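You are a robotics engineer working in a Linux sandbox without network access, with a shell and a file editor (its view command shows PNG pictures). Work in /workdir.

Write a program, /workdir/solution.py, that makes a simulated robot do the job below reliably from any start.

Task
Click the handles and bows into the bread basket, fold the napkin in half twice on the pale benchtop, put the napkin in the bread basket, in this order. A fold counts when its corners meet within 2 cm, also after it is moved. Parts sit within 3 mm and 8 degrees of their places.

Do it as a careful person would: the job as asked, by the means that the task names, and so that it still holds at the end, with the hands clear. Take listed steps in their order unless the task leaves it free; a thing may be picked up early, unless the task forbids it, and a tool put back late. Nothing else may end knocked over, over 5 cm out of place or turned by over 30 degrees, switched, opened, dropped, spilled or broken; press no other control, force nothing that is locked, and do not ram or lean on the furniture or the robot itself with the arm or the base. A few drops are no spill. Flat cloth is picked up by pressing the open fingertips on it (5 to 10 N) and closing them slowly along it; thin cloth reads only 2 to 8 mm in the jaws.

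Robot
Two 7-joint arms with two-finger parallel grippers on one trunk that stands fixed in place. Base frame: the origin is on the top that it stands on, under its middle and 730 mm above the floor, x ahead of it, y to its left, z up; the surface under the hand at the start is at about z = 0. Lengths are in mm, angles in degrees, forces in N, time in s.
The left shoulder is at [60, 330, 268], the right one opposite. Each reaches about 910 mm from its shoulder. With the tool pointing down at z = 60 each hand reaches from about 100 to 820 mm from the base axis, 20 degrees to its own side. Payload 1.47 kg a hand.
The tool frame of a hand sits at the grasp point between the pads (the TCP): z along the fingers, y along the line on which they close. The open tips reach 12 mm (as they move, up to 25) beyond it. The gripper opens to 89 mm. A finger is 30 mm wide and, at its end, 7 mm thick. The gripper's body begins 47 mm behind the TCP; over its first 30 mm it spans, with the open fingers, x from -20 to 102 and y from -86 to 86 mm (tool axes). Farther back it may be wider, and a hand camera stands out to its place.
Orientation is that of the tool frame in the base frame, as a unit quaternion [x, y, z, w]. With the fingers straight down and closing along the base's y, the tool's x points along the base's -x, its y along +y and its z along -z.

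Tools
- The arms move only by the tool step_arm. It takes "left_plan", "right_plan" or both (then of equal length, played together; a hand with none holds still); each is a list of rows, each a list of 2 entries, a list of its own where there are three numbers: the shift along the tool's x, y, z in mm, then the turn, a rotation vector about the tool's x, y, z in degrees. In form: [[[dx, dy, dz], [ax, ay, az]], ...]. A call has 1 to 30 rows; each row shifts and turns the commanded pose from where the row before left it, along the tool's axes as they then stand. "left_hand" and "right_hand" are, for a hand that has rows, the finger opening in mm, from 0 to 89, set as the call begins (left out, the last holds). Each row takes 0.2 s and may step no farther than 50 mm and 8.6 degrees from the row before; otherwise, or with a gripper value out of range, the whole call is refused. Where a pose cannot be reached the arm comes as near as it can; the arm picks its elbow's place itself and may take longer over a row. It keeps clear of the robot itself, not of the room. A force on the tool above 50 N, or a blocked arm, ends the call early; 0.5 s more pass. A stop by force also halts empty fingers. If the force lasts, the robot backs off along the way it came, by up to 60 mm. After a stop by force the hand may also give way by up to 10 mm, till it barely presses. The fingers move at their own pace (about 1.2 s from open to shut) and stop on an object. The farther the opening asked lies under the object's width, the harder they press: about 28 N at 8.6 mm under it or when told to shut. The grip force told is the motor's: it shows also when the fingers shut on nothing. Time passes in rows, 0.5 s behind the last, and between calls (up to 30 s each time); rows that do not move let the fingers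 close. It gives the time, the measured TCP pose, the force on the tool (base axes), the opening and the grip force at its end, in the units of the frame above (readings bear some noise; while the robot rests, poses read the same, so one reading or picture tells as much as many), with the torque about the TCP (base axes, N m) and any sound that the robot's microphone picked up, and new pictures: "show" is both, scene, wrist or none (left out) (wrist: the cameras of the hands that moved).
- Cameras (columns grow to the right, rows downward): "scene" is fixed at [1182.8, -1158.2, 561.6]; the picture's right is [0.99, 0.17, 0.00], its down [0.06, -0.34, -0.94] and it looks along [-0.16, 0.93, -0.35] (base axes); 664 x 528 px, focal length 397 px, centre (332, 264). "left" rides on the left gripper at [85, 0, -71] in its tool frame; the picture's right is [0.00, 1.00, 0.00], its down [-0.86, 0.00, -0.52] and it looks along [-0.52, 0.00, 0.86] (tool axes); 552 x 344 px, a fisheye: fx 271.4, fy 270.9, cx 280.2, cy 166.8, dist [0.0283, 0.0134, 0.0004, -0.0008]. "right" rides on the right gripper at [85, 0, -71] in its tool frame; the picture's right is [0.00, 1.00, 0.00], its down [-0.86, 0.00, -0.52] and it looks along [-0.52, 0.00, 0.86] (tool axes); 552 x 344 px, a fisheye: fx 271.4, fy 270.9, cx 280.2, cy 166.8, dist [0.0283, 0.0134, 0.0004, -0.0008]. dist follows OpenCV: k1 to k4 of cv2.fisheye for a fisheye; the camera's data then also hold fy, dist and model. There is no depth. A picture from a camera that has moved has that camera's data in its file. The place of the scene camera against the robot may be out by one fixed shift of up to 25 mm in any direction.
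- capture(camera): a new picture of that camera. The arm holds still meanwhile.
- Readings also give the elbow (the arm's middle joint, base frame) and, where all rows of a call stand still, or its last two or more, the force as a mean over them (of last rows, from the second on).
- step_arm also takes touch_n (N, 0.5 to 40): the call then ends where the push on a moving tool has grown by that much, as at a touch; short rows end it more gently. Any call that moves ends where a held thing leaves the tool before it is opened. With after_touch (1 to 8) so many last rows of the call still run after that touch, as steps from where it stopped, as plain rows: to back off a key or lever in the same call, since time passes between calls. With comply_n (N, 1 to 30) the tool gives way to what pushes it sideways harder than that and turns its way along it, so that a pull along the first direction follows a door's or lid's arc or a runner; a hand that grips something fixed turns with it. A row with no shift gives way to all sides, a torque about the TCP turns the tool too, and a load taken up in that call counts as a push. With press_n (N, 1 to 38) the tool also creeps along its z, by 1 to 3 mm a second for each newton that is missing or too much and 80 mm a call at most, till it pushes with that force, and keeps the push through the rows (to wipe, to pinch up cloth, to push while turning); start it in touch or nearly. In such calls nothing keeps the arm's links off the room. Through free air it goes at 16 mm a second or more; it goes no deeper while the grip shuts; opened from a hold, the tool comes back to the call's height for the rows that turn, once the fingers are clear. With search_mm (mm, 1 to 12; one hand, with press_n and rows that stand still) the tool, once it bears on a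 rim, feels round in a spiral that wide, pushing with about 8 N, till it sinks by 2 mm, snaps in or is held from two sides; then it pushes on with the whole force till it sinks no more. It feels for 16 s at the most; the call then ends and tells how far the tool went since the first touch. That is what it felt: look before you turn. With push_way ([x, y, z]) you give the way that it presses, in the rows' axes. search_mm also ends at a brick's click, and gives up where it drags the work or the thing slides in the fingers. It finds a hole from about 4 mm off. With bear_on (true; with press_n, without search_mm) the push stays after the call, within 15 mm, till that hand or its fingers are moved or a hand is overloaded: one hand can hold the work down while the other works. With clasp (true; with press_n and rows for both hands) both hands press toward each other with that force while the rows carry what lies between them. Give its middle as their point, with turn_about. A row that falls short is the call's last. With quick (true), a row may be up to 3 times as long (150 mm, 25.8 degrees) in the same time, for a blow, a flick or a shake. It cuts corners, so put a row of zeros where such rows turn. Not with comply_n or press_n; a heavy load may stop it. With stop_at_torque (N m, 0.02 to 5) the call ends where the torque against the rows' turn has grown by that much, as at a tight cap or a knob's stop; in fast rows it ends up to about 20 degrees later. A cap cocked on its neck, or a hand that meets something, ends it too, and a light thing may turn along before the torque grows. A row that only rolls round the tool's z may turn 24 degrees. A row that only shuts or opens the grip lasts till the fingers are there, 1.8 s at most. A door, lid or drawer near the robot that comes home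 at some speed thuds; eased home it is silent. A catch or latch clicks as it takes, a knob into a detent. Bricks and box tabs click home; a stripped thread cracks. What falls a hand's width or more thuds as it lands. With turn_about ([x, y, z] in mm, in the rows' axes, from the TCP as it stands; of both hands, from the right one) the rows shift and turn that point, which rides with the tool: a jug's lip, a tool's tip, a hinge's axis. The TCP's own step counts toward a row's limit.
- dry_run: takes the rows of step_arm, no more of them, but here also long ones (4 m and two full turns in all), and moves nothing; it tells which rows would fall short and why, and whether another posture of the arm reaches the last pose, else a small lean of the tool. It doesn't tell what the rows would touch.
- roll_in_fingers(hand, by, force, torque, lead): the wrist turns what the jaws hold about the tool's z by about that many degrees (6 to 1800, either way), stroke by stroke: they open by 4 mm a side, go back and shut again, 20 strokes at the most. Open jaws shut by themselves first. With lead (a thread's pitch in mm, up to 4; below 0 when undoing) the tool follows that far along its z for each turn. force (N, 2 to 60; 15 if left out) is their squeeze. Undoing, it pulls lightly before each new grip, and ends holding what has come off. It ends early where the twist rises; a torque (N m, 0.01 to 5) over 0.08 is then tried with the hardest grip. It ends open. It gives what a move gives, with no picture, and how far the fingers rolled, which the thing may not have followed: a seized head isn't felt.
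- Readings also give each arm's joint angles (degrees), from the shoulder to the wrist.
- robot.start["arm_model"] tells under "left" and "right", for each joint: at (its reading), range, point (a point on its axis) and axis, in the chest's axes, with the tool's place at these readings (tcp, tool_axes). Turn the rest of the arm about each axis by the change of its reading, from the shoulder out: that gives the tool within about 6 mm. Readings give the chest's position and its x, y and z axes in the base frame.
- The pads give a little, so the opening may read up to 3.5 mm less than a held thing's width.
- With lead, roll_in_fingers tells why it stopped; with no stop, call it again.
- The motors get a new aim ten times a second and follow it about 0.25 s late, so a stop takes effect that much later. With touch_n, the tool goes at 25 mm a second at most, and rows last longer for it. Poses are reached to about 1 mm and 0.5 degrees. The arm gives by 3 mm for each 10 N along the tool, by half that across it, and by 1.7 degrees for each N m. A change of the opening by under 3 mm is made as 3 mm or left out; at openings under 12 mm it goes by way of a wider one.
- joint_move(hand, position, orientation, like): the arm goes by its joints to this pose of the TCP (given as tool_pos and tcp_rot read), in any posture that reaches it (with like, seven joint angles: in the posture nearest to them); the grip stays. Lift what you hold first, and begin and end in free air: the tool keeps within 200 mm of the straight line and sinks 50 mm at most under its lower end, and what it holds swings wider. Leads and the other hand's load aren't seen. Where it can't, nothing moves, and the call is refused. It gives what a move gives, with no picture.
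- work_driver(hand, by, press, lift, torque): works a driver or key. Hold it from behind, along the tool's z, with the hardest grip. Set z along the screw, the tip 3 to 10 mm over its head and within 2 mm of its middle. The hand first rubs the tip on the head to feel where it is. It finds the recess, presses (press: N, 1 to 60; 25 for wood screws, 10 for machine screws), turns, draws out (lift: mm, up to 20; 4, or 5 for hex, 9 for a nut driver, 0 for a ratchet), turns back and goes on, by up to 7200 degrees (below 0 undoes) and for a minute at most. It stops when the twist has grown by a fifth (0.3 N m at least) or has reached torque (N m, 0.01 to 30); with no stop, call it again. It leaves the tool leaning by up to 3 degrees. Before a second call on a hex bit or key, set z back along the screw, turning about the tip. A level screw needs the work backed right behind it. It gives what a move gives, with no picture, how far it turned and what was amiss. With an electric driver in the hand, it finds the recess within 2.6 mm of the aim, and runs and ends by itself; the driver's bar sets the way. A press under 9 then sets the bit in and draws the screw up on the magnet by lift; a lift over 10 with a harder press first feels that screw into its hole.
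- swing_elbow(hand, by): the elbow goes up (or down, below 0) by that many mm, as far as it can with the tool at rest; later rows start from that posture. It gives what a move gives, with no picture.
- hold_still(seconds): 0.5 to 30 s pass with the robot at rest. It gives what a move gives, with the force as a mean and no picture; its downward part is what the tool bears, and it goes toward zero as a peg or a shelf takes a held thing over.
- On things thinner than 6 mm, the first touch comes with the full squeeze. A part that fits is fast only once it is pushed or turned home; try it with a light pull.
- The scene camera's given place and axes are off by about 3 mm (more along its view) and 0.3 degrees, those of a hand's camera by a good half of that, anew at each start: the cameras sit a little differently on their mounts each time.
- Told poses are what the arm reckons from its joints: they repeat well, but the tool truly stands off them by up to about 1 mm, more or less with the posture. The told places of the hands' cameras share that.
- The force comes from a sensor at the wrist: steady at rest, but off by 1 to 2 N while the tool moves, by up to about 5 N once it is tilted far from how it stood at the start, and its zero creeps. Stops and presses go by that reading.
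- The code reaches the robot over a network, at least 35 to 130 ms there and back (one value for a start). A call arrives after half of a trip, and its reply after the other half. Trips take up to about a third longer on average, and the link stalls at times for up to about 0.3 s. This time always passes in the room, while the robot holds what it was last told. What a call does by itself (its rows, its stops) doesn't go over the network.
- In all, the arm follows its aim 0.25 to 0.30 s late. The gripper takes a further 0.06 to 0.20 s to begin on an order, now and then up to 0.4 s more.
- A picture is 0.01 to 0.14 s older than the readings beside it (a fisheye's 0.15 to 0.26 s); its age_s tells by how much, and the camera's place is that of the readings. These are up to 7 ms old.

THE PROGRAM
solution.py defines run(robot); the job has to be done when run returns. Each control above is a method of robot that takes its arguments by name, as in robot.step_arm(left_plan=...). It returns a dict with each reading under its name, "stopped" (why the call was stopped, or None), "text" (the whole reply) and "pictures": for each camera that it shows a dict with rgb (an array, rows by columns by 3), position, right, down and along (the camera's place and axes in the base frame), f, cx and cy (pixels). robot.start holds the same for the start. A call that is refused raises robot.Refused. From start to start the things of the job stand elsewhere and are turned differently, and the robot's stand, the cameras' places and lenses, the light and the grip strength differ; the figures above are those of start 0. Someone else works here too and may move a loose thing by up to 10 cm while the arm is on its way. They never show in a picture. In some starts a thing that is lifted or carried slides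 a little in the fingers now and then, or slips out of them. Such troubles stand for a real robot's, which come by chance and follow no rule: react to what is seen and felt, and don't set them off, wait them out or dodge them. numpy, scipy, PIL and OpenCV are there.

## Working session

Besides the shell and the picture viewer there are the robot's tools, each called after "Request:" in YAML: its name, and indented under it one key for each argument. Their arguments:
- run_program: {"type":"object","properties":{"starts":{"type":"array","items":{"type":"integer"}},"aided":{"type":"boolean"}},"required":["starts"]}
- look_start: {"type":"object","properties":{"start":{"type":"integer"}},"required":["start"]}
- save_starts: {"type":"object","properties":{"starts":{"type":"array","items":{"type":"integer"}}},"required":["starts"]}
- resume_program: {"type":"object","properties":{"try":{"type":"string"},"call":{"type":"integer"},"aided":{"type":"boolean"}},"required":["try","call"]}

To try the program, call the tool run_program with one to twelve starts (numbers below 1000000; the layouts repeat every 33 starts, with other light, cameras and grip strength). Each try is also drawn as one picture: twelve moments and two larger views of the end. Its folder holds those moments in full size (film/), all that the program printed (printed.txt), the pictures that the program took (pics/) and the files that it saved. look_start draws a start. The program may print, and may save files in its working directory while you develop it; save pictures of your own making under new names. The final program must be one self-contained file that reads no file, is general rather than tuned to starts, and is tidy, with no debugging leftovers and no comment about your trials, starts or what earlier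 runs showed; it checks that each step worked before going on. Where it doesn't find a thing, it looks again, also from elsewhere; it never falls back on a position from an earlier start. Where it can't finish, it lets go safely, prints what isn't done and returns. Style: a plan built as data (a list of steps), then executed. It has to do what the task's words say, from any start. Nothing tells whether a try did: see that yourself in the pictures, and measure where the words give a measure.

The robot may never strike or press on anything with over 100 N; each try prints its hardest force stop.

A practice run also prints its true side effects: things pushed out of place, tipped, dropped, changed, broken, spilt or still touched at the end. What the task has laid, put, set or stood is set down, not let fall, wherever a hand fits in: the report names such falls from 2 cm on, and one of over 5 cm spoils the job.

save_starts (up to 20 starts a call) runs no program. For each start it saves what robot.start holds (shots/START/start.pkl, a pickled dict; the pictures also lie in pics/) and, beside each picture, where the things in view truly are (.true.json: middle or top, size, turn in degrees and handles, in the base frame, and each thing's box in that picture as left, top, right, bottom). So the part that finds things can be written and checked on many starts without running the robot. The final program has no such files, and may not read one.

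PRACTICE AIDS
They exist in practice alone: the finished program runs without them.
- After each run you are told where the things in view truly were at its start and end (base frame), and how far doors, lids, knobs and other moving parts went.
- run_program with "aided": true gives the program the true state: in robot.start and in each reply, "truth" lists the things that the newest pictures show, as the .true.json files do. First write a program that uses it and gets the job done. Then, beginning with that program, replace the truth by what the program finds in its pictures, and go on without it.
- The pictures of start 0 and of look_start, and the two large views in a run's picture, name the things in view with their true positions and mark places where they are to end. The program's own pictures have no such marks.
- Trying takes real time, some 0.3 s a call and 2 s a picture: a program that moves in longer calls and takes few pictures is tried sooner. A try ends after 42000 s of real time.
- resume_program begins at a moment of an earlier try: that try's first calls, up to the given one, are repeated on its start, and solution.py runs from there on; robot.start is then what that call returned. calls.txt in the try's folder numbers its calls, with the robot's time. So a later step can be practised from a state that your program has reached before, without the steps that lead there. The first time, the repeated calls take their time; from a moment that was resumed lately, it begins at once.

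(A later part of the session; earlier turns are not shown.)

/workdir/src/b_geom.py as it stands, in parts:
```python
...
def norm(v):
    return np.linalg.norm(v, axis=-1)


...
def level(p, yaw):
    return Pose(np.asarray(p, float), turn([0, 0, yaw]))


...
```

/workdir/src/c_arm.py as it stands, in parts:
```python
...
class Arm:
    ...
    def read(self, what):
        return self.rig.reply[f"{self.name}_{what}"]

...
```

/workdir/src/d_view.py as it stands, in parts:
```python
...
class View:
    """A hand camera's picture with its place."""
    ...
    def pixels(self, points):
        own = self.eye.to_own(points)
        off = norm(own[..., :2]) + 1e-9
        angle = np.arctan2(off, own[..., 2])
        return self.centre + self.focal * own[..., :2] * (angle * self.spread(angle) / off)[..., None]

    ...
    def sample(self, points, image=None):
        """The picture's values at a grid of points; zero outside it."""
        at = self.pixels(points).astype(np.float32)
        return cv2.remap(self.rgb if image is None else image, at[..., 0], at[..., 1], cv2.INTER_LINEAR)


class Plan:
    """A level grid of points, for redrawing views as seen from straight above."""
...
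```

```bash
cd /workdir && cat src/d_view.py src/f_things.py src/g_bow.py src/x_steps.py
```

```text
# ---------------------------------------------------------------- pictures

CAMERA = Pose(np.array([85, 0, -71]), np.array([[0, -0.857, -0.515], [1, 0, 0], [0, -0.515, 0.857]]))      # in the tool frame


class View:
    """A hand camera's picture with its place."""

    def __init__(self, picture, opening, mount=level([0, 0, 0], 0)):
        self.rgb = picture["rgb"].astype(np.float32)
        self.eye = Pose(np.array(picture["position"], float),
                        np.transpose([picture["right"], picture["down"], picture["along"]])).carrying(mount)
        self.focal = np.array([picture["f"], picture.get("fy", picture["f"])])
        self.centre = np.array([picture["cx"], picture["cy"]])
        self.dist = picture["dist"]
        self.tones = np.dstack([log_ratio(self.rgb, 1, 2), np.log(self.rgb.mean(-1) + 6)])      # warmth and brightness
        self.free = np.ones(self.rgb.shape[:2], np.float32)      # where the hand itself isn't in the way
        half, tip, tool = opening / 2, tip_depth(opening), self.eye.carrying(CAMERA.inverse())
        finger = [(x, y, z) for x in (-16, 16) for y, z in ((half, tip), (half + 8, tip), (half, -40), (half + 20, -25))]
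        knuckle = [(x, y, z) for x in (-22, 22) for y, z in ((half, -28), (half + 20, -30), (0, -50), (52 + opening / 3, -58), (0, -70))]
        for part, side in itertools.product((finger, knuckle), (1, -1)):
            hull = cv2.convexHull(self.pixels(tool.to_base(np.multiply(part, [1, side, 1]))).astype(np.int32))
            cv2.polylines(cv2.fillPoly(self.free, [hull], 0), [hull], True, 0, 10)

    def spread(self, angle):
        return 1 + sum(k * angle ** (2 * i + 2) for i, k in enumerate(self.dist))

    def pixels(self, points):
        own = self.eye.to_own(points)
        off = norm(own[..., :2]) + 1e-9
        angle = np.arctan2(off, own[..., 2])
        return self.centre + self.focal * own[..., :2] * (angle * self.spread(angle) / off)[..., None]

    def rays(self, pixels):
        flat = (np.asarray(pixels, float) - self.centre) / self.focal
        off = angle = norm(flat) + 1e-9
        for _ in range(6):
            angle = off / self.spread(angle)
        own = np.concatenate([flat * (np.sin(angle) / off)[..., None], np.cos(angle)[..., None]], -1)
        return own @ self.eye.R.T

    def on_level(self, pixels, z):
        rays = self.rays(pixels)
        return self.eye.p + rays * ((z - self.eye.p[2]) / np.minimum(rays[..., 2:], -1e-3))

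    def sample(self, points, image=None):
        """The picture's values at a grid of points; zero outside it."""
        at = self.pixels(points).astype(np.float32)
        return cv2.remap(self.rgb if image is None else image, at[..., 0], at[..., 1], cv2.INTER_LINEAR)


class Plan:
    """A level grid of points, for redrawing views as seen from straight above."""

    def __init__(self, frame, size, cell):
        self.frame, self.cell = frame, cell
        self.half = np.array(size) / 2
        x, y = np.meshgrid(*(np.arange(-h, h + cell / 2, cell) for h in self.half))
        self.points = frame.to_base(np.dstack([x, y, 0 * x]))

    def place(self, column_row):
        flat = np.asarray(column_row, float) * self.cell - self.half
        return self.frame.to_base(np.concatenate([flat, 0 * flat[..., :1]], -1))

    def index(self, points):
        return (self.frame.to_own(points)[..., :2] + self.half) / self.cell

    def disc(self, radius):
        size = 2 * round(radius / self.cell) + 1
        return cv2.getStructuringElement(cv2.MORPH_ELLIPSE, (size, size))

    def grow(self, mask, radius):
        change = cv2.dilate if radius > 0 else cv2.erode
        return change(mask.astype(np.uint8), self.disc(abs(radius))) > 0

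    def draw(self, views):
        """Each point's colour from the view that is nearest to it, and where any view shows it."""
        rgb, best = np.zeros(self.points.shape, np.float32), np.full(self.points.shape[:2], np.inf)
        for view in views:
            far = np.where(view.sample(self.points, view.free) > 0.99, norm(self.points - view.eye.p), np.inf)
            rgb[far < best] = view.sample(self.points)[far < best]
            best = np.minimum(best, far)
        return rgb, np.isfinite(best)


def log_ratio(rgb, over, under):
    return np.log((rgb[..., over] + 6) / (rgb[..., under] + 6))


def blur(image, sigma):
    return cv2.GaussianBlur(np.asarray(image, np.float32), (0, 0), sigma)


def largest(mask):
    labels, count = ndimage.label(mask)
    return labels == 1 + np.argmax(np.bincount(labels.ravel(), minlength=2)[1:]) if count else mask


# ---------------------------------------------------------------- seeing bench, board and basket

def outline(x0, x1, y0, y1, z, warmer, brighter):
    """Points on a level rectangle: place, inward normal, and how warmth and brightness rise toward the inside."""
    xs, ys = (np.linspace(a + 4, b - 4, int((b - a) / 5)) for a, b in ((x0, x1), (y0, y1)))
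    return np.array([(x, y, z, 0, n, 0, warmer, brighter) for y, n in ((y0, 1), (y1, -1)) for x in xs]
                    + [(x, y, z, n, 0, 0, warmer, brighter) for x, n in ((x0, 1), (x1, -1)) for y in ys])


RIM, RIM_Z = 117.5, 46     # from the basket's middle to the middle of its rim, and the rim's height
DARK = 0.25                # how much darker than the rim an empty hole is at least
BENCH_EDGES = outline(-615, 615, 0, BENCH_DEPTH, 0, 1, 0.3)
BENCH_EDGES = BENCH_EDGES[BENCH_EDGES[:, 1] < 450]
BOARD_EDGES = np.vstack([outline(-130, 130, -60, 60, 7, 0.8, -0.5), outline(-7, 107, -47, 47, 22, 0.3, 1),
                         outline(-122, -48, -52, 52, 22, 0.2, 0.6)])
BASKET_EDGES = np.vstack([outline(-125, 125, -125, 125, RIM_Z, 1, 0), outline(-110, 110, -110, 110, RIM_Z, 0, -0.5)])
HOLES = np.array([(x, y, RIM_Z) for x in (-RIM, RIM) for y in (-40, 40)] + [(x, RIM, RIM_Z) for x in (-70, 0, 70)])


def agreement(views, edges, pose, reach):
    """How well the views show some edges at a pose, from -1 to 1; what no view shows counts nothing."""
    total = weight = 0
    for view in views:
        points = pose.to_base([edges[:, :3] + reach * edges[:, 3:6], edges[:, :3] - reach * edges[:, 3:6]])
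        inside, outside = view.sample(points, view.tones)
        seen = view.sample(points, view.free).min(0)
        total, weight = total + seen * (np.tanh((inside - outside) / 0.2) * edges[:, 6:]).sum(1), weight + seen
    return (total / np.maximum(weight, 1)).sum() / np.abs(edges[:, 6:]).sum()


def locate(views, edges, frame, size, yaws):
    """The pose, within a patch of the bench, at which the views show some edges best, and how well they do."""
    plan = Plan(frame.lifted_to(edges[:, 2].mean()), size, 4)
    slopes, weight = 0, 0
    for view in views:
        seen = plan.grow(view.sample(plan.points, view.free) > 0.99, -12)[..., None]
        down, across = np.gradient(blur(view.sample(plan.points, view.tones), 1.2), axis=(0, 1))
        slopes, weight = slopes + seen * np.tanh(np.dstack([across, down]) / 0.06), weight + seen
    reach = int(norm(edges[:, :2]).max() / plan.cell) + 2
    slopes = np.pad(slopes / np.maximum(weight, 1), [(reach, reach)] * 2 + [(0, 0)]).astype(np.float32)
    matches = []
    for yaw in yaws:
        R, model = turn([0, 0, yaw]), np.zeros((2 * reach + 1, 2 * reach + 1, 4), np.float32)
        column, row = (edges[:, :3] @ R.T / plan.cell + reach).round().astype(int).T[:2]
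        np.add.at(model, (row, column), ((edges[:, 3:6] @ R.T)[:, :2, None] * edges[:, None, 6:]).reshape(-1, 4))
        matches.append((*cv2.minMaxLoc(cv2.matchTemplate(slopes, model, cv2.TM_CCORR))[1::2], yaw))
    _, at, yaw = max(matches)
    return refine(views, edges, level(plan.place(at), yaw + heading(frame.R[:, 0])))


def refine(views, edges, pose):
    x = np.r_[pose.p[:2], heading(pose.R[:, 0])]
    for step in (5, 1.5):
        x = optimize.minimize(lambda x: -agreement(views, edges, level([*x[:2], 0], x[2]), step), x, method="Nelder-Mead",
                              options=dict(initial_simplex=x + step * np.eye(4, 3) * [1, 1, 0.4], xatol=0.03)).x
    pose = level([*x[:2], 0], x[2])
    return pose, agreement(views, edges, pose, 3)


def dark_spot(views, p):
    """The darkest small spot near a point of the basket's rim, and how much darker it is than the rim round it."""
    plan = Plan(level(p, 0), (24, 24), 0.25)
    images = [view.sample(plan.points, view.tones)[..., 1] for view in views if view.sample(plan.points, view.free).min() > 0.99]
    if not images:
        return p, 0
    image = np.mean(images, 0)
    depth = np.where(apart(plan.points, p) < 3.5, blur(image, 14) - blur(image, 6), -1)
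    return plan.points[np.unravel_index(depth.argmax(), depth.shape)], depth.max()


def true_mount(views, basket):
    """Where a camera sits against its told place, from views of the basket's holes from several sides."""
    sightings = []
    for view in views:
        spots = [dark_spot([view], p) for p in refine([view], BASKET_EDGES, basket)[0].to_base(HOLES)]
        sightings += [(view, hole, view.rays(view.pixels(p)) @ view.eye.R) for hole, (p, depth) in zip(HOLES, spots) if depth > DARK]

    def misses(x):
        mount, pose = Pose(x[:3], turn(x[3:6])), basket.carrying(level([x[6], x[7], 0], x[8]))
        own = [(view.eye.carrying(mount).to_own(pose.to_base(hole)), ray) for view, hole, ray in sightings]
        return np.r_[np.ravel([np.cross(p, ray) for p, ray in own]) / 0.7, x[:3] / 1.5, x[3:6] / 0.25, x[6:] / 20]

    x = optimize.least_squares(misses, np.zeros(9), loss="soft_l1").x
    return Pose(x[:3], turn(x[3:6]))


# ---------------------------------------------------------------- seeing the bows
# A bow's frame: the origin in the middle of its loops, x along them, the peg along -z.

LOOP = np.array([(5, 3.3), (10, 6.7), (15, 9), (19, 7.9), (21.2, 4), (21.7, 0)])
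LOOP = np.vstack([LOOP, LOOP[-2::-1] * [1, -1]])
TWINE = np.array([np.c_[LOOP * [side * long, wide], [z] * len(LOOP)] for side in (1, -1)
                  for long, wide, z in ((1, 1, 2.5), (1, 1, -2.5), (0.88, 0.9, 0), (0.76, 0.7, 0))])
KNOT = np.vstack([cylinder(6.2, -4, 4), cylinder(3, 5.8)])
COLLAR, PEG = cylinder(5.9, -4, -12), np.vstack([cylinder(2.8, -12, -21), cylinder(1.5, -23)])
BOW = np.vstack([TWINE.reshape(-1, 3), KNOT, COLLAR, PEG])
BOW_LENGTH = 46.7


def redness(rgb):
    """From 0 for all else to 1 for the bows' twine."""
    return ((log_ratio(rgb, 0, 1) - 0.5 * log_ratio(rgb, 1, 2) - 0.3) / 0.4).clip(0, 1) * (rgb[..., 0] > 25)


class BowSight:
    """The part of a view that shows a bow."""
    ZOOM = 2

    def __init__(self, view, p, length=BOW_LENGTH):
        self.shape = BOW * [length / BOW_LENGTH, 1, 1]      # it gives in a grip
        self.view, self.scale = view, self.ZOOM * view.focal[0] / norm(p - view.eye.p)      # pixels to a mm
        self.size = int(80 * self.scale)
        self.corner = view.pixels(p) - self.size / 2 / self.ZOOM
        at = np.dstack(np.meshgrid(*[np.arange(self.size) / self.ZOOM] * 2)) + self.corner
        red, warmth, self.free = (cv2.remap(image.astype(np.float32), at.astype(np.float32), None, cv2.INTER_LINEAR)
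                                  for image in (redness(view.rgb), view.tones[..., 0], view.free))
        wood = ((warmth - np.median(warmth[red >= 0.9 * red.max()]) - 0.14) / 0.16).clip(0, 1)
        self.twine, self.wood = (2 * red - 1) * self.free, (wood - blur(wood, 5 * self.scale) - red - 0.1) * self.free

    def match(self, pose):
        """The area, in square mm, over which a bow drawn at a pose agrees with the picture, less that where it doesn't."""
        at = (16 * self.ZOOM * (self.view.pixels(pose.to_base(self.shape)) - self.corner)).astype(np.int32)
        twine, knot, collar, peg = np.split(at, np.cumsum([TWINE.size // 3, len(KNOT), len(COLLAR)]))
        drawn = np.zeros((self.size, self.size), np.uint8)
        behind = pose.to_own(self.view.eye.p)[2] > 0
        for layer in (2, 1) if behind else (1, 2):
            for part in (collar, peg) if layer == 2 else (knot,):
                cv2.fillConvexPoly(drawn, cv2.convexHull(part), layer, shift=4)
            if layer == 1:
                cv2.polylines(drawn, twine.reshape(len(TWINE), -1, 2), False, 1, round(3.2 * self.scale) - 1, shift=4)
        return (self.twine[drawn == 1].sum() + self.wood[drawn == 2].sum()) / self.scale ** 2


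def fit_bow(sights, guess, shifts, turns, rounds, trust=1):
    """The pose that suits the sights best, and how well, given a guess and the likely size of three shifts and of its own turns."""
    def pose(x):
        return turned(guess, x[3:] * turns).shifted(x[:3] @ shifts)

    best = optimize.minimize(lambda x: trust * x @ x / 2 - np.mean([sight.match(pose(x)) for sight in sights]), np.zeros(6),
                             method="Nelder-Mead", options=dict(initial_simplex=np.eye(7, 6), maxfev=rounds))
    return pose(best.x), -best.fun


def settled(bow):
    """The pose made exact, where it is close to one in which a bow stands or lies on a flat top."""
    for rest, side in itertools.product((0, 66, 90, 180), (1, -1)):
        R = turn([0, 0, heading(bow.R[:, 0])]) @ turn([side * rest, 0, 0])
        if norm(turn_of(R.T @ bow.R)) < 7:
            return Pose(bow.p, R)
    return bow


def bow_at(views, p):
    """The pose of the bow that lies at a point, and how well it suits the views."""
    sights = [BowSight(view, p) for view in views if view.sample(p[None, None], view.free).all()]
    tries = [Pose(p, turn([0, 0, yaw]) @ turn([0, pitch, 0]) @ turn([roll, 0, 0])) for yaw in range(0, 180, 15)
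             for pitch in (-30, 0, 30) for roll in range(0, 360, 45)]
    tries.sort(key=lambda pose: -sum(sight.match(pose) for sight in sights))
    fits = [fit_bow(sights, pose, 2 * np.eye(3), (15, 10, 8), 80) for pose in tries[:6]]
    for _ in range(2):
        best = max(fits, key=lambda fit: fit[1])[0]
        fits = [fit_bow(sights, turned(best, [over, 0, 0]), np.eye(3), (6, 4, 3), 150) for over in (0, 180)]
    return max(fits, key=lambda fit: fit[1])


def bows_in(views):
    """The poses of the bows that two or more views show."""
    spots = []
    for view in views:
        red = (redness(view.rgb) > 0.5) & (view.free > 0)
        labels, count = ndimage.label(cv2.dilate(red.astype(np.uint8), np.ones((3, 3)), iterations=int(1500 / view.eye.p[2])))
        for label in range(1, count + 1):
            points = view.on_level(np.argwhere(red & (labels == label))[:, ::-1], 15)
            distance = norm(points.mean(0) - view.eye.p)
            if distance < 700 and len(points) * (distance / view.focal[0]) ** 2 > 150:
                parts = min(3, 1 + int(np.ptp(points, axis=0).max() / 65))      # bows that touch in the picture
                middles = cluster.vq.kmeans(points, parts, seed=0)[0]
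                spots += [(view.eye.p, middle) for middle in middles]
    found, tried = [], []
    for (eye, p), (other_eye, other_p) in itertools.combinations(spots, 2):
        if norm(eye - other_eye) > 30 and apart(p, other_p) < 45:
            p, miss = meeting(np.array([eye, other_eye]), [p, other_p])
            if miss < 5 and -10 < p[2] < 80 and all(norm(p - known) > 12 for known in tried):
                tried.append(p)
                pose, match = bow_at(views, p)
                if match > 230 and all(norm(pose.p - bow.p) > 10 for bow in found):
                    found.append(settled(pose))
    return found


# ---------------------------------------------------------------- the plan

class Step(NamedTuple):
    goal: str
    work: Callable        # does the step
    check: Callable       # looks at the result and raises Setback if it isn't right
    recover: Callable     # frees the hands after a setback
    back: int = 0         # how many steps to go back after a setback
    tries: int = 4


def parts_steps(parts):
    return [Step(f"click in the {seat.name}", functools.partial(parts.click_in, seat),
                 functools.partial(parts.check_clicked, seat), parts.recover, tries=10) for seat in SEATS]


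def napkin_steps(napkin):
    yaw, half = napkin.scene.yaw, NAPKIN / 2
    return [
        Step("spread the napkin", napkin.spread, napkin.check_spread, napkin.put_down, tries=6),
        Step("fold the napkin in half", napkin.fold_once, lambda: napkin.check_shape(NAPKIN, half, yaw), napkin.put_down, 1),
        Step("fold it in half again", napkin.fold_again, lambda: napkin.check_shape(half, half, yaw), napkin.put_down, 2),
        Step("lay it in the basket", napkin.put_in_basket, napkin.check_in_basket, napkin.put_down, 3),
    ]


def execute(plan):
    """Works through the steps; gives those that remain undone."""
    index, setbacks = 0, [0] * len(plan)
    while index < len(plan):
        step = plan[index]
        try:
            step.work()
            step.check()
            print(f"done: {step.goal}")
            index += 1
        except Setback as setback:
            print(f"setback ({step.goal}): {setback}")
            with contextlib.suppress(Setback):
                step.recover()
            setbacks[index] += 1
            if setbacks[index] >= step.tries:
                break
            index -= step.back
    return plan[index:]
```

```bash
cd /workdir && cat src/h_scene.py; cat dev/dbg.py dev/plog.py dev/p2.py dev/q0.py sum.sh
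```

```text
# ---------------------------------------------------------------- the scene

class Kind(NamedTuple):
    """A kind of part. The fingers close along its x, and its pegs point along -z."""
    name: str
    grip: tuple           # where the fingers take it
    width: float          # across the grip; the jaws read up to a quarter less
    opening: float        # with which they come and go
    face: np.ndarray      # points round the grip on which a pad may bear
    holds: list           # where the grip may lie on the pads: off their middle and back from their tips
    most_roll: int        # how far the hand may be rolled about x against the pegs
    pegs: list            # where they begin
    doubt: tuple          # how far they may be off when it is held: along the rim and across it
    box: Box


HANDLE = Kind("handle", (0, 0, 48.5), 11, 34, np.zeros((1, 3)), [(0, 14)], 40, [(0, -40, 0), (0, 40, 0)], (9, 4.5),
              Box(level([0, 0, 27], 0), (7, 47, 27)))
TWINE_BOW = Kind("bow", (0, 0, 0), BOW_LENGTH, 58, np.array([(0, y, z) for y in range(-9, 10, 2) for z in (-3, -1, 1, 3)]),
                 list(itertools.product((0, 6, -6, 11, -11, 15, -15), (8, 6.5, 5, 3.5, 2, 0, -2))), 180, [(0, 0, -12)], (3.5, 7),
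                 Box(level([0, 0, -8], 0), (23, 10, 13)))
BOW_STEM = TWINE_BOW._replace(grip=(0, 0, -8), width=12, opening=24, face=np.outer((-4, -2, 0, 2, 4), UP),
                              holds=list(itertools.product((0, 12, -12), (8, 5, 2, 0))))      # for a bow in a tight place
PEG_LENGTH = 11


class Seat:
    def __init__(self, name, kind, place):
        self.name, self.kind, self.place = name, kind, place      # place: of its part, in the basket's frame
        self.across = way(0 if kind is HANDLE else 90)            # its rim, in the same frame


SEATS = [Seat(f"{name} handle", HANDLE, level([x, 0, RIM_Z], 0)) for name, x in (("left", RIM), ("right", -RIM))] + [
    Seat(f"{name} bow", TWINE_BOW, level([x, RIM, RIM_Z + 12], 0)) for name, x in (("left", 70), ("middle", 0), ("right", -70))]
RACK = [level([x, 0, 22], 0) for x in (-60, -110)]      # the handles on the board
BOARD_BOXES = [Box(level([0, 0, 4], 0), (130, 60, 4)), Box(level([50, 0, 11], 0), (57, 47, 11)), Box(level([-85, 0, 11], 0), (37, 52, 11))]
BASKET_BOXES = [Box(level([0, 0, 0], 0), (125, 125, 4))] + [
    Box(level(RIM * way(yaw) + RIM_Z / 2 * UP, yaw), (7.5, 125, RIM_Z / 2)) for yaw in (0, 90, 180, 270)]
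LOOKOUTS = [(u, depth, 0) for depth in (200, 450) for u in (-340, 340, 0)]      # from these all of the bench is seen
TRIANGLE = ((-70, -25), (70, -25), (0, 45))


class Scene:
    """Finds things and keeps where they were last seen."""

    def __init__(self, rig):
        self.rig = rig
        self.board = self.basket = self.napkin_at = self.heap = None
        self.racked, self.bows, self.filled = list(RACK), [], []      # the loose handles and bows, and the seats with a part

    @property
    def yaw(self):
        return heading(self.rig.bench.R[:, 0])

    @property
    def area(self):
        """The frame, on the bench's front edge, of the free part beside the basket."""
        bench = self.rig.bench
        basket, board = bench.to_own([self.basket.p, self.board.p])[:, 0]
        return bench.shifted((basket + 310 * np.sign(board - basket)) * bench.R[:, 0])

    def basket_gap(self, points):
        return np.abs(self.basket.to_own(points)[..., :2]).max(-1) - 125

    def mark(self, without=None):
        """Tells the rig what stands on the bench, but for the part at a pose."""
        groups = [(self.board, BOARD_BOXES), (self.basket, BASKET_BOXES)] + [(bow, [TWINE_BOW.box]) for bow in self.bows]
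        groups += [(self.board.carrying(place), [HANDLE.box]) for place in self.racked]
        groups += [(self.basket.carrying(seat.place), [seat.kind.box]) for seat in self.filled]
        self.rig.boxes = [Box(frame.carrying(box.pose), box.half) for frame, boxes in groups for box in boxes
                          if without is None or len(boxes) > 1 or norm(frame.p - without.p) > 10]
        self.rig.boxes += [self.heap] if self.heap else []

    def places(self, *first):
        """Where to look for a thing: at these places, then all over the bench."""
        return [at_height(p, 0) for p in first] + list(self.rig.bench.to_base(LOOKOUTS))

    def find_bench(self):
        """Finds the bench's front edge and its ends; if need be, the hands turn their cameras."""
        rig = self.rig
        views = [View(rig.robot.start["pictures"][arm.name], arm.opening) for arm in rig.arms]
        for lean in (-25, 50, 0):
            bench, score = locate(views, BENCH_EDGES, level([450, 0, 0], 90), (1900, 1300), np.arange(-60, 61, 2))
            if score > 0.1:
                rig.bench = bench
                return
            rig.glide_all({arm: [turned(arm.pose, [0, lean, 0])] for arm in rig.arms})
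            views += [rig.see(arm) for arm in rig.arms]
        raise Setback("the bench's edge is not in view")

    def survey(self):
        """Finds the bench and what is on it, and how the cameras sit on the hands."""
        self.find_bench()
        views, middle = [], self.rig.bench.carrying(level([0, 300, 0], 0))
        for row in np.reshape(self.places(), (2, -1, 3)):
            for place in row:
                with contextlib.suppress(Setback):
                    views += self.rig.look(place, 400)
            self.board, board = locate(views, BOARD_EDGES, middle, (1200, 640), np.arange(0, 360, 4))
            self.basket, basket = locate(views, BASKET_EDGES, middle, (1200, 640), np.arange(-45, 45, 3))
            if min(board, basket) > 0.35:
                break
        self.napkin_at = middle.p
        with contextlib.suppress(Setback):
            pose, size = Cloth(views, middle, (1200, 640), 2).rectangle(self.yaw)
            self.napkin_at, self.heap = pose.p, Box(pose, (*size / 2, 40))
        self.mark()
        self.find_board()
        views = self.find_basket()
        self.basket = max((turned(self.basket, [0, 0, yaw]) for yaw in (0, 90, 180, 270)),
                          key=lambda pose: sum(dark_spot(views, p)[1] for p in pose.to_base(HOLES)))
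        self.mark()
        for arm in sorted(self.rig.arms, key=lambda arm: arm.parked):
            views = []
            for yaw, distance in ((0, 240), (120, 330), (240, 280)):
                with contextlib.suppress(Setback):
                    views += self.rig.look(at_height(self.basket.p, RIM_Z), distance, arms=[arm], yaws=range(yaw, yaw + 90, 30))
            arm.mount = true_mount(views, self.basket)

    def find(self, name, edges, last, turns, distance, **how):
        """The pose of a thing and a view from right above it."""
        places = self.places(last.p)
        while places and len(places) < 12:
            place = places.pop(0)
            with contextlib.suppress(Setback):
                views = self.rig.look(place, distance, **how)
                pose, score = locate(views, edges, Pose(place, last.R), (700, 700), turns)
                if score > 0.35 and apart(pose.p, place) < 50:
                    return pose, views
                places[:0] = [pose.p] if score > 0.35 else []
            distance = 340
        raise Setback(f"the {name} is nowhere to be seen")

    def find_board(self, **how):
        self.board, views = self.find("handle board", BOARD_EDGES, self.board, np.arange(0, 360, 4), 270, **how)
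        self.mark()
        return views

    def find_basket(self, **how):
        self.basket, views = self.find("basket", BASKET_EDGES, self.basket, np.arange(-45, 45, 3), 330, shifts=((0, -40), (0, 60)), **how)
        self.mark()
        return views

    def find_seat(self, seat, arm, yaw):
        """Finds the basket and then, from close by, where exactly a seat's holes are."""
        self.find_basket(arms=[arm])
        holes = self.basket.to_base(seat.place.to_base(seat.kind.pegs))
        with contextlib.suppress(Setback):
            views = self.rig.look(holes.mean(0), 210, arms=[arm], yaws=yaw + np.array([0, -30, 30, -60, 60]))
            spots, depths = zip(*(dark_spot(views, p) for p in holes))
            if min(depths) > DARK:
                self.basket = self.basket.shifted(np.mean(spots - holes, 0))

    def look_at_bows(self, place, distance, **how):
        """Brings the loose bows round a place up to date; gives the bows, loose or not, that are close to it."""
        views = self.rig.look(place, distance, TRIANGLE, **how)
        seen = [bow for bow in bows_in(views) if apart(bow.p, place) < 0.7 * distance]
        seated = [self.basket.to_base(seat.place.p) for seat in self.filled]
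        self.bows = [bow for bow in self.bows if apart(bow.p, place) > 0.25 * distance and all(apart(bow.p, new.p) > 20 for new in seen)]
        self.bows += [bow for bow in seen if all(norm(bow.p - p) > 12 for p in seated)]
        self.mark()
        return [bow for bow in seen if apart(bow.p, place) < 60]

    def find_bows(self, *first):
        """Looks round till it knows of a loose bow."""
        for place in self.places(*first, self.board.to_base([60, 0, 0]), self.basket.p):
            if not self.bows:
                with contextlib.suppress(Setback):
                    self.look_at_bows(place, 320)
        if not self.bows:
            raise Setback("no loose bow is to be seen")


# ---- dev helpers
import pickle, time
np.set_printoptions(precision=1,suppress=True,linewidth=170)
def extra(l):
    return [x[:200] for x in l['text'].split('\n') if not x.startswith(('left_','right_','t:','chest')) and 'joints allow' not in x and 'stops so far' not in x]
def say(arm,tag=''):
    l=arm.rig.reply
    print(tag,arm.name[0],'t',l['t'],'p',arm.pose.p,'F',arm.force,'o',arm.opening,'g',arm.read('gripper_force'),extra(l) or '')
def true_bench(truth):
    t=[t for t in truth if t['name']=='pale benchtop'][0]
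    f=level(t['top'],t['yaw']); return level(f.to_base([0,-400,0]),t['yaw'])
def find(truth,name): return [t for t in truth if t['name']==name]
def true_basket(truth):
    t=[t for t in truth if t['name']=='bread basket' and 'centre' in t][0]
    return level(at_height(t['centre'],0),t['yaw'])
def nap(rig,cam='scene',tag='',quiet=False):
    for c in [cam,'scene','right','left']:
        T=rig.robot.capture(camera=c)['truth']; t=find(T,'napkin')
        if t: break
    t=t[0]; c=np.array(t['own_corners'])
    if not quiet: print('  NAP',tag,rig.bench.to_own(c).round().astype(int).tolist(),'open',t['lies_open'],'top',t['top_z'],'sides',norm(c-np.roll(c,-1,0)).round().astype(int).tolist())
    return c
def lookdown(rig,target,h=430,arms=None,alone=True):
    best=None
    for arm in arms or rig.arms:
        for y in range(0,360,30):
            R=pointing(y,-31); c=np.array([target[0],target[1],h])+way(y)*h*0.25
            P=Pose(c-R@[85,0,-71],R); s=arm.strain(P)
            if best is None or s<best[0]: best=(s,arm,P)
    rig.travel(best[1],best[2],alone=alone); return best[1]
MODEL={'left': {'at': [27.25, 6.54, 11.41, 88.71, -1.3, 84.89, -141.3], 'range': [[-175.0, 175.0], [-116.0, 118.0], [-175.0, 175.0], [-3.0, 181.0], [-175.0, 175.0], [-95.0, 178.0], [-175.0, 175.0]], 'point': [[60.0, 330.0, 0.0], [60.0, 330.0, 0.0], [89.7, 314.7, 291.1], [130.4, 282.1, 285.3], [403.1, 65.8, 331.9], [403.1, 65.8, 331.9], [462.4, 18.3, 234.9]], 'axis': [[0.0, 0.0, -1.0], [0.4579, 0.889, 0.0], [-0.1012, 0.0521, -0.9935], [0.6235, 0.7815, -0.0225], [-0.7773, 0.6227, 0.0892], [0.6252, 0.7804, 0.0], [0.0001, -0.0001, 1.0]], 'slides': [False, False, False, False, False, False, False], 'tcp': [462.4, 18.3, 85.1], 'tool_axes': [[-1.0, 0.0, 0.0001], [0.0, 1.0, 0.0001], [-0.0001, 0.0001, -1.0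]]}, 'right': {'at': [-62.59, -25.86, 42.03, 118.72, 17.11, 81.45, 153.72], 'range': [[-175.0, 175.0], [-116.0, 118.0], [-175.0, 175.0], [-3.0, 181.0], [-175.0, 175.0], [-95.0, 178.0], [-175.0, 175.0]], 'point': [[60.0, -330.0, 0.0], [60.0, -330.0, 0.0], [1.2, -216.5, 263.7], [48.5, -231.5, 280.7], [372.5, -365.2, 303.2], [372.5, -365.2, 303.2], [440.7, -398.8, 206.2]], 'axis': [[0.0, 0.0, 1.0], [0.8878, 0.4603, 0.0], [-0.2008, 0.3873, 0.8998], [0.3821, 0.8767, -0.2921], [0.8876, -0.4362, -0.1482], [0.4409, 0.8975, -0.0011], [0.0, -0.0012, -1.0]], 'slides': [False, False, False, False, False, False, False], 'tcp': [440.7, -399.0, 56.4], 'tool_axes': [[-1.0, -0.0021, 0.0], [-0.0021, 1.0, -0.0012], [0.0, -0.0012, -1.0]]}}
def resumed(robot,bench=None):
    robot.start.setdefault('arm_model',MODEL)
    if 'left_tool_pos' not in robot.start:
        r=robot.hold_still(seconds=0.5); r.pop('pictures',None); robot.start.update(r)
    rig=Rig(robot)
    T=sum([robot.capture(camera=c)['truth'] for c in ('scene','left','right')],[]) if bench is None else None
    rig.bench=true_bench(T) if bench is None else level(level(bench[:2]+[0],bench[2]).to_base([0,-400,0]),bench[2])
    return rig
LOG=[]
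def hook(rig):
    cap=rig.robot.capture
    def see(arm):
        r=cap(camera=arm.name); rig.truth=r.get('truth'); rig.pic=r['pictures'][arm.name]; return View(rig.pic)
    rig.see=see
def keep(rig,tag,**kw):
    LOG.append(dict(tag=tag,pic=rig.pic,truth=rig.truth,t=rig.reply['t'],bench=tuple(rig.bench),**kw)); pickle.dump(LOG,open('log.pkl','wb'))
def tc(rig,tag=None):
    t=find(rig.truth,'napkin')[0]; c=np.array(t['own_corners'])
    if tag: print('  NAP',tag,rig.bench.to_own(c).round().astype(int).tolist(),t['lies_open'],'top',t['top_z'],'sides',norm(c-np.roll(c,-1,0)).round().astype(int).tolist())
    return c
_call=Rig.call; QUIET=False
def _loud(self,control,**a):
    r=_call(self,control,**a)
    if r['stopped'] and not (a.get('touch_n') and 'as was asked' in str(r['stopped'])) and 'it sank and bears' not in str(r['stopped']) and not (QUIET and 'left the tool' in r['stopped']): print('   !!',control,r['t'],r['stopped'][:150])
    return r
Rig.call=_loud
def guarded(fn):
    def run(robot):
        try: fn(robot)
        except Exception as e:
            import traceback; print('EXC',repr(e)[:200],[(f.name,f.lineno) for f in traceback.extract_tb(e.__traceback__)[1:]])
    return run
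def cs(rig,tag,cam='left'):
    for c in (cam,'scene'):
        r=rig.robot.capture(camera=c); t=find(r['truth'],'napkin')
        if t: break
    c=rig.bench.to_own(np.array(t[0]['own_corners']))
    print(f'  {tag:8s}',str(c.round().astype(int).tolist()).replace(' ',''),'tips',[str(rig.bench.to_own(a.pose.to_base([0,0,25])).round().astype(int).tolist()).replace(' ','')+f'o{a.opening}' for a in rig.arms if not a.parked])
    return c
# ---- dev logging for real-scene runs
import sys
TRUTH={}
def _see(self,arm):
    r=self.robot.capture(camera=arm.name); self.truth=r.get('truth') or []; self.pic=r['pictures'][arm.name]
    for n in {t['name'] for t in self.truth}: TRUTH[n]=[t for t in self.truth if t['name']==n]
    LOG.append(dict(tag=TAG[0],pic=self.pic,truth=self.truth,t=self.reply['t'],bench=tuple(self.bench) if self.bench else None,o=arm.opening,arm=arm.name,tool=tuple(arm.pose),mount=tuple(arm.mount)))
    return View(self.pic,arm.opening,arm.mount)
Rig.see=_see; TAG=['']; OUT={}
def I(v): return str(np.round(v).astype(int).tolist()).replace(' ','')
def F(v): return str(np.round(np.asarray(v,float),1).tolist()).replace(' ','')
def err(name,pose,period=360):
    ts=[t for t in TRUTH.get(name,[]) if 'centre' in t]
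    if not ts: return '?'
    t=min(ts,key=lambda t:apart(t['centre'],pose.p)); return F(pose.to_own(t['centre'])[:2])+'y%.1f'%wrap(t['yaw']-heading(pose.R[:,0]),period)
def berr(b):
    ts=TRUTH.get('twine bow',[])
    if not ts: return '?'
    c=b.to_base([0,0,-9.5]); t=min(ts,key=lambda t:norm(t['centre']-c))
    return 't%.0f(%d) d%s y%.0f'%(tilt(b.R[:,2]),t['tilt'],F(t['centre']-c),wrap(t['yaw']-heading(b.R[:,0]),180))
def logged(fn):
    def run(robot):
        out=sys.stdout; sys.stdout=open('log.txt','w',buffering=1); t0=time.process_time()
        for t in robot.start.get('truth') or []: TRUTH.setdefault(t['name'],[]).append(t)
        try: guarded(fn)(robot)
        finally:
            print('cpu %.0f'%(time.process_time()-t0)); pickle.dump(LOG,open('log.pkl','wb')); pickle.dump(OUT,open('out.pkl','wb')); sys.stdout=out
    return run
def lam(P): return tilt(-P.R[:,2])*np.sign(-P.R[2,0])
def after(cls,name,fn):
    old=getattr(cls,name)
    def new(self,*a,**k):
        TAG[0]=name; r=old(self,*a,**k)
        try: fn(self,r,*a,**k)
        except Exception as e: print('logerr',name,repr(e))
        return r
    setattr(cls,name,new)
def T(W): return '%.0f'%W.rig.reply['t']
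after(PartsWork,'take',lambda W,r,part,kind,arm,poses:print(' ',T(W),'take',arm.name[0],'l%.0f'%lam(poses[0]),'hold',I([W.held.to_base(kind.grip)[0],24-W.held.to_base(kind.grip)[2]]),'o',arm.opening,berr(part) if kind is not HANDLE else '','firm'*int(W.firm)))
_m=PartsWork.measure
def measure(W):
    h=W.held; TAG[0]='measure'; _m(W)
    if W.kind is TWINE_BOW: LOG[-1].update(prior=tuple(h),held=tuple(W.held)); print('   measure',F(W.held.p-h.p),berr(W.arm.pose.carrying(W.held)),'firm'*int(W.firm))
PartsWork.measure=measure
after(PartsWork,'approach',lambda W,r,arm,pose,back,**k:print('    approach l%.0f short %.1f'%(lam(pose),r),'t%.0f'%tilt(arm.pose.carrying(W.held).R[:,2]) if W.arm else '') if abs(r)>1.5 or 'beyond' in k else None)
after(PartsWork,'lay',lambda W,r,st:print('   laid',W.laid and I(W.rig.bench.to_own(W.laid[0])[:2])))
_f=PartsWork.feel_in
def feel_in(W,pose,axes):
    g=W.rig.glide; Z=[]
    def glide(arm,*p,**k):
        r=g(arm,*p,**k)
        if k.get('touch_n')==4: Z.append(I((arm.pose.p-pose.p)@axes.T)+'%.1f'%(arm.pose.p[2]-pose.p[2]))
        return r
    W.rig.glide=glide
    try: return _f(W,pose,axes)
    finally: del W.rig.glide; print('   dabs',T(W),len(Z),' '.join(Z[:3]+Z[3:][-4:]),'o',W.arm.opening,'basket',err('bread basket',W.scene.basket))
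PartsWork.feel_in=feel_in
after(PartsWork,'press',lambda W,r,arm,*p:print('   pressed',p[-1],T(W),W.rig.snapped,'dz %.1f'%(arm.pose.carrying(W.held).p[2]-46) if W.arm else 'z %.0f'%arm.pose.p[2]))
after(Scene,'look_at_bows',lambda S,r,place,d:print('   see',[berr(b) for b in r]) if d!=200 or place[2]>50 else None)
_sw=Rig.swing_to
def swing_to(R,arm,pose,*o):
    try: _sw(R,arm,pose,*o)
    except Setback as e: print('   sw',e,np.degrees(arm.joints).round().tolist()); raise
Rig.swing_to=swing_to
def report(sc):
    TAG[0]='end'; sc.find_basket(); b=[t for t in TRUTH['bread basket'] if 'centre' in t][0]; K=level(at_height(b['centre'],0),b['yaw'])
    print('END',T(sc),'basket',I(sc.rig.bench.to_own(K.p)[:2]),round(wrap(b['yaw']-sc.yaw)),[I(K.to_own(t['centre']))+'y%dt%d'%(wrap(t['yaw']-b['yaw'],180),t['tilt']) for t in sc.rig.truth if t['name'] in('rope handle','twine bow')])
@logged
def run(robot):
    rig=Rig(robot); sc=Scene(rig); TAG[0]='survey'; sc.survey()
    left=execute(parts_steps(PartsWork(sc))); report(sc)
def state(rig,arm,tag):
    Tr=rig.robot.capture(camera=arm.name)['truth']; b=[t for t in Tr if t['name']=='bread basket' and 'centre' in t][0]; K=level(at_height(b['centre'],0),b['yaw'])
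    w=min(find(Tr,'twine bow'),key=lambda t:norm(t['centre']-arm.pose.p))
    print(tag,'t',rig.reply['t'],'tcp',F(K.to_own(arm.pose.p)),'bow',I(K.to_own(w['centre'])),'y%d t%d'%(wrap(w['yaw']-b['yaw'],180),w['tilt']),'K',I(K.p[:2]),b['yaw'],'o',arm.opening,'g',arm.read('gripper_force'),'F',I(arm.force),[x[-70:] for x in extra(rig.reply)])
def again(robot):
    robot.start.setdefault('arm_model',MODEL); r=robot.hold_still(seconds=0.5); r.pop('pictures',None); robot.start.update(r); return Rig(robot)
#!/bin/bash
# sum.sh run : short summary of parts logs
for d in /workdir/runs/$1_*; do echo "== $(basename $d) $(grep -c '^done' $d/log.txt) done"; grep -v '^done\|^cpu' $d/log.txt | grep "${2:-setback\|EXC\|!!\|END}" | cut -c1-${3:-200}; done
```

```bash
cd /workdir && cat runs/102_start142/log.txt | cut -c1-200 | head -50; cat > /tmp/a.py <<'E'
import pickle,numpy as np,cv2
L=pickle.load(open('runs/102_start142/log.pkl','rb'))
idx=[]
for i,l in enumerate(L):
    h=[t for t in l['truth'] if t['name']=='rope handle' and t['tilt']>30]
    if h: print(i,l['tag'],l['t'],l['arm'],h[0]); idx.append(i)
ims=[L[i]['pic']['rgb'] for i in idx[:4]]
while len(ims)<4: ims.append(ims[0]*0)
cv2.imwrite('/tmp/m.png',np.vstack([np.hstack(ims[:2]),np.hstack(ims[2:])])[...,::-1])
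E
python3 /tmp/a.py | cut -c1-330 | head -8
```

```text
   !! step_arm 102.2 stopped in row 6 (right hand): the held thing left the tool; the commanded pose is now the measured one
  102 take r l40 hold [0,13] o 0.0  firm
setback (click in the left handle): the handle has slipped
   sw the right arm finds no way to [187. 175. 225.] [90.0, -2.0, 4.0, 135.0, -37.0, 33.0, -103.0]
   see []
  147 take r l40 hold [0,12] o 9.0  firm
    approach l40 short 10.5 t0
   dabs 211 14 [1,0]8.2 [-2,0]8.4 [2,0]8.0 [-3,2]8.6 [4,-2]8.1 [3,2]8.4 [-7,0]3.3 o 9.0 basket [0.6,1.1]y-0.0
   pressed 25 215 True dz -3.0
done: click in the left handle
setback (click in the right handle): no handle is left on the board
setback (click in the right handle): no handle is left on the board
setback (click in the right handle): no handle is left on the board
setback (click in the right handle): no handle is left on the board
setback (click in the right handle): no handle is left on the board
setback (click in the right handle): no handle is left on the board
setback (click in the right handle): no handle is left on the board
setback (click in the right handle): no handle is left on the board
setback (click in the right handle): no handle is left on the board
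setback (click in the right handle): no handle is left on the board
END 227 basket [313,219] 0 ['[118,1,68]y1t0', '[-701,97,7]y-6t93', '[-494,13,14]y-15t180', '[-557,20,14]y-42t180', '[-609,-83,24]y84t2']
cpu 17
13 approach 108.2 right {'name': 'rope handle', 'centre': [615.0, -463.0, 7.0], 'size': [14.0, 94.0, 65.0], 'yaw': 129.0, 'tilt': 93, 'foot_top_z': [-2.0, 15.0]}
14 approach 109.9 right {'name': 'rope handle', 'centre': [615.0, -463.0, 7.0], 'size': [14.0, 94.0, 65.0], 'yaw': 129.0, 'tilt': 93, 'foot_top_z': [-2.0, 15.0]}
15 approach 113.9 right {'name': 'rope handle', 'centre': [615.0, -463.0, 7.0], 'size': [14.0, 94.0, 65.0], 'yaw': 129.0, 'tilt': 93, 'foot_top_z': [-2.0, 15.0]}
16 look_at_bows 118.7 right {'name': 'rope handle', 'centre': [615.0, -463.0, 7.0], 'size': [14.0, 94.0, 65.0], 'yaw': 129.0, 'tilt': 93, 'foot_top_z': [-2.0, 15.0]}
17 look_at_bows 121.6 right {'name': 'rope handle', 'centre': [615.0, -463.0, 7.0], 'size': [14.0, 94.0, 65.0], 'yaw': 129.0, 'tilt': 93, 'foot_top_z': [-2.0, 15.0]}
18 look_at_bows 123.2 right {'name': 'rope handle', 'centre': [615.0, -463.0, 7.0], 'size': [14.0, 94.0, 65.0], 'yaw': 129.0, 'tilt': 93, 'foot_top_z': [-2.0, 15.0]}
19 look_at_bows 130.0 right {'name': 'rope handle', 'centre': [615.0, -463.0, 7.0], 'size': [14.0, 94.0, 65.0], 'yaw': 129.0, 'tilt': 93, 'foot_top_z': [-2.0, 15.0]}
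20 approach 153.6 right {'name': 'rope handle', 'centre': [182.0, 108.0, 212.0], 'size': [14.0, 94.0, 65.0], 'yaw': 61.0, 'tilt': 58, 'foot_top_z': [155.0, 270.0]}
```

View /tmp/m.png

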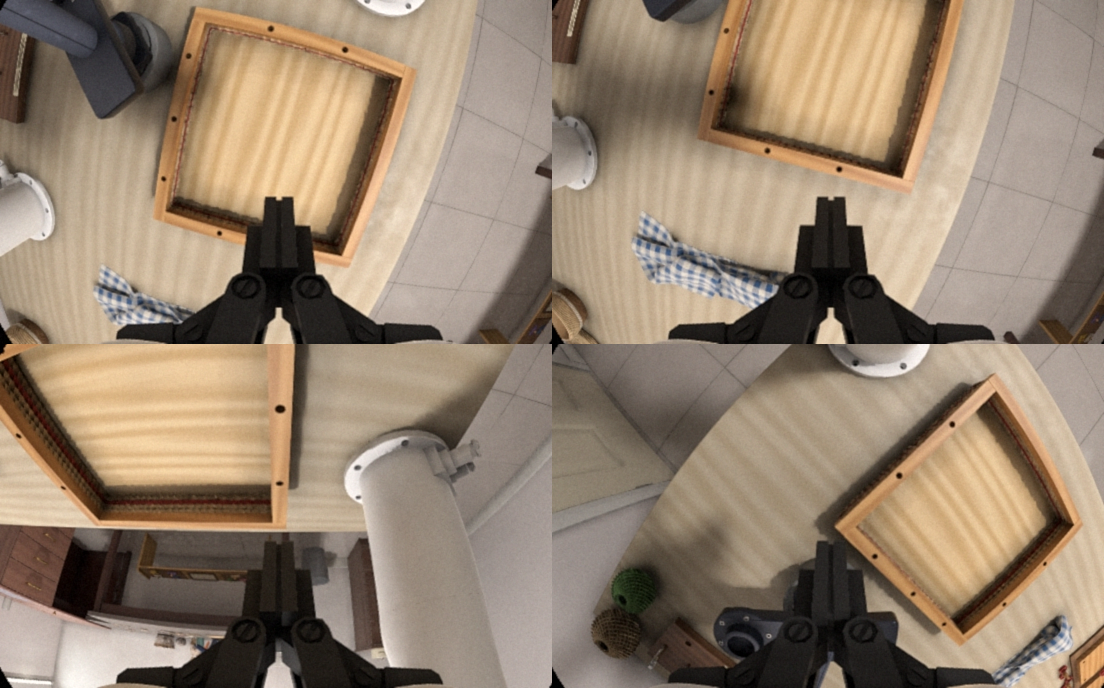

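```bash
cd /workdir && cat dev/off.py; cat > /tmp/a.py <<'E'
exec(open('dev/off.py').read())
import pickle
L=pickle.load(open('runs/102_start142/log.pkl','rb'))
ims=[]
for i,l in enumerate(L):
    v=View(l['pic'],l['o'])
    p=np.array([615,-463,7.]) if l['t']>103 else None
    if p is None: continue
    px=v.pixels(p); d=norm(p-v.eye.p)
    ok=20<px[0]<530 and 20<px[1]<324
    print(i,l['tag'],l['t'],px.round(),round(d),ok)
    if ok and d<700: ims.append(l['pic']['rgb'])
print(len(ims))
while len(ims)<4: ims.append(L[0]['pic']['rgb']*0)
cv2.imwrite('/tmp/m.png',np.vstack([np.hstack(ims[:2]),np.hstack(ims[2:4])])[...,::-1])
E
python3 /tmp/a.py; ls runs/102_start142/film
```

```text
import pickle,glob,sys,os
exec(''.join(open(f'/workdir/src/{f}').read() for f in sorted(os.listdir('/workdir/src')) if f[0]<'y' and f.endswith('.py')))
sys.path.insert(0,'/workdir'); from mont import mont
np.set_printoptions(precision=1,suppress=True,linewidth=170)
def pairs_of(run):
    L=[l for l in pickle.load(open(run+'/log.pkl','rb')) if l['tag']=='v']
    return list(zip(L[::3],L[1::3],L[2::3]))
def truec(l):
    t=[x for x in l['truth'] if x['name']=='napkin']
    return np.array(t[0]['own_corners']) if t else None
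def ortho(ls,size=(440,440),cell=1.35,at=(0,190)):
    B=Pose(*ls[0]['bench']); P=Plan(B.carrying(level([*at,2],180)),size,cell)
    im=P.draw([View(l['pic'],l.get('o',89)) for l in ls])[0].astype(np.uint8)[::-1,::-1][::-1,:,::-1][:,:].copy()
    im=P.draw([View(l['pic'],l.get('o',89)) for l in ls])[0].astype(np.uint8)[...,::-1].copy()
    c=truec(ls[-1])
    if c is not None:
        for i,k in enumerate(P.index(c).astype(int)): cv2.circle(im,tuple(k),5,[(0,0,255),(0,200,0),(255,0,255),(0,255,255)][i],1)
    return im[:,::-1].copy()
13 approach 108.2 [167. 410.] 815 False
14 approach 109.9 [159. 391.] 732 False
15 approach 113.9 [-134.   99.] 841 False
16 look_at_bows 118.7 [503. 374.] 940 False
17 look_at_bows 121.6 [466. 386.] 857 False
18 look_at_bows 123.2 [497. 366.] 847 False
19 look_at_bows 130.0 [408. 218.] 323 True
20 approach 153.6 [167. 409.] 814 False
21 approach 156.3 [157. 389.] 731 False
22 approach 160.2 [-134.   99.] 842 False
23 end 224.0 [167. 411.] 813 False
24 end 226.8 [157. 390.] 730 False
1
00_0s.png
01_21s.png
02_33s.png
03_54s.png
04_75s.png
05_97s.png
06_108s.png
07_129s.png
08_154s.png
09_183s.png
10_204s.png
11_227s.png
```

```bash
cd /workdir && cat > /tmp/a.py <<'E'
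exec(open('dev/off.py').read())
L=pickle.load(open('runs/102_start142/log.pkl','rb'))
im=L[19]['pic']['rgb']; v=View(L[19]['pic'],L[19]['o'])
P=Plan(level([615,-463,7],0),(172,172),0.5)
o=v.sample(P.points).astype(np.uint8); t=v.sample(P.points,v.tones)
def n(a): return np.repeat(((a-np.median(a))*400+128).clip(0,255).astype(np.uint8)[...,None],3,2)
cv2.imwrite('/tmp/m.png',np.hstack([im,o[:344,:344],n(t[:344,:344,0]),n(t[:344,:344,1])])[...,::-1])
E
python3 /tmp/a.py
```

```text
(no output)
```

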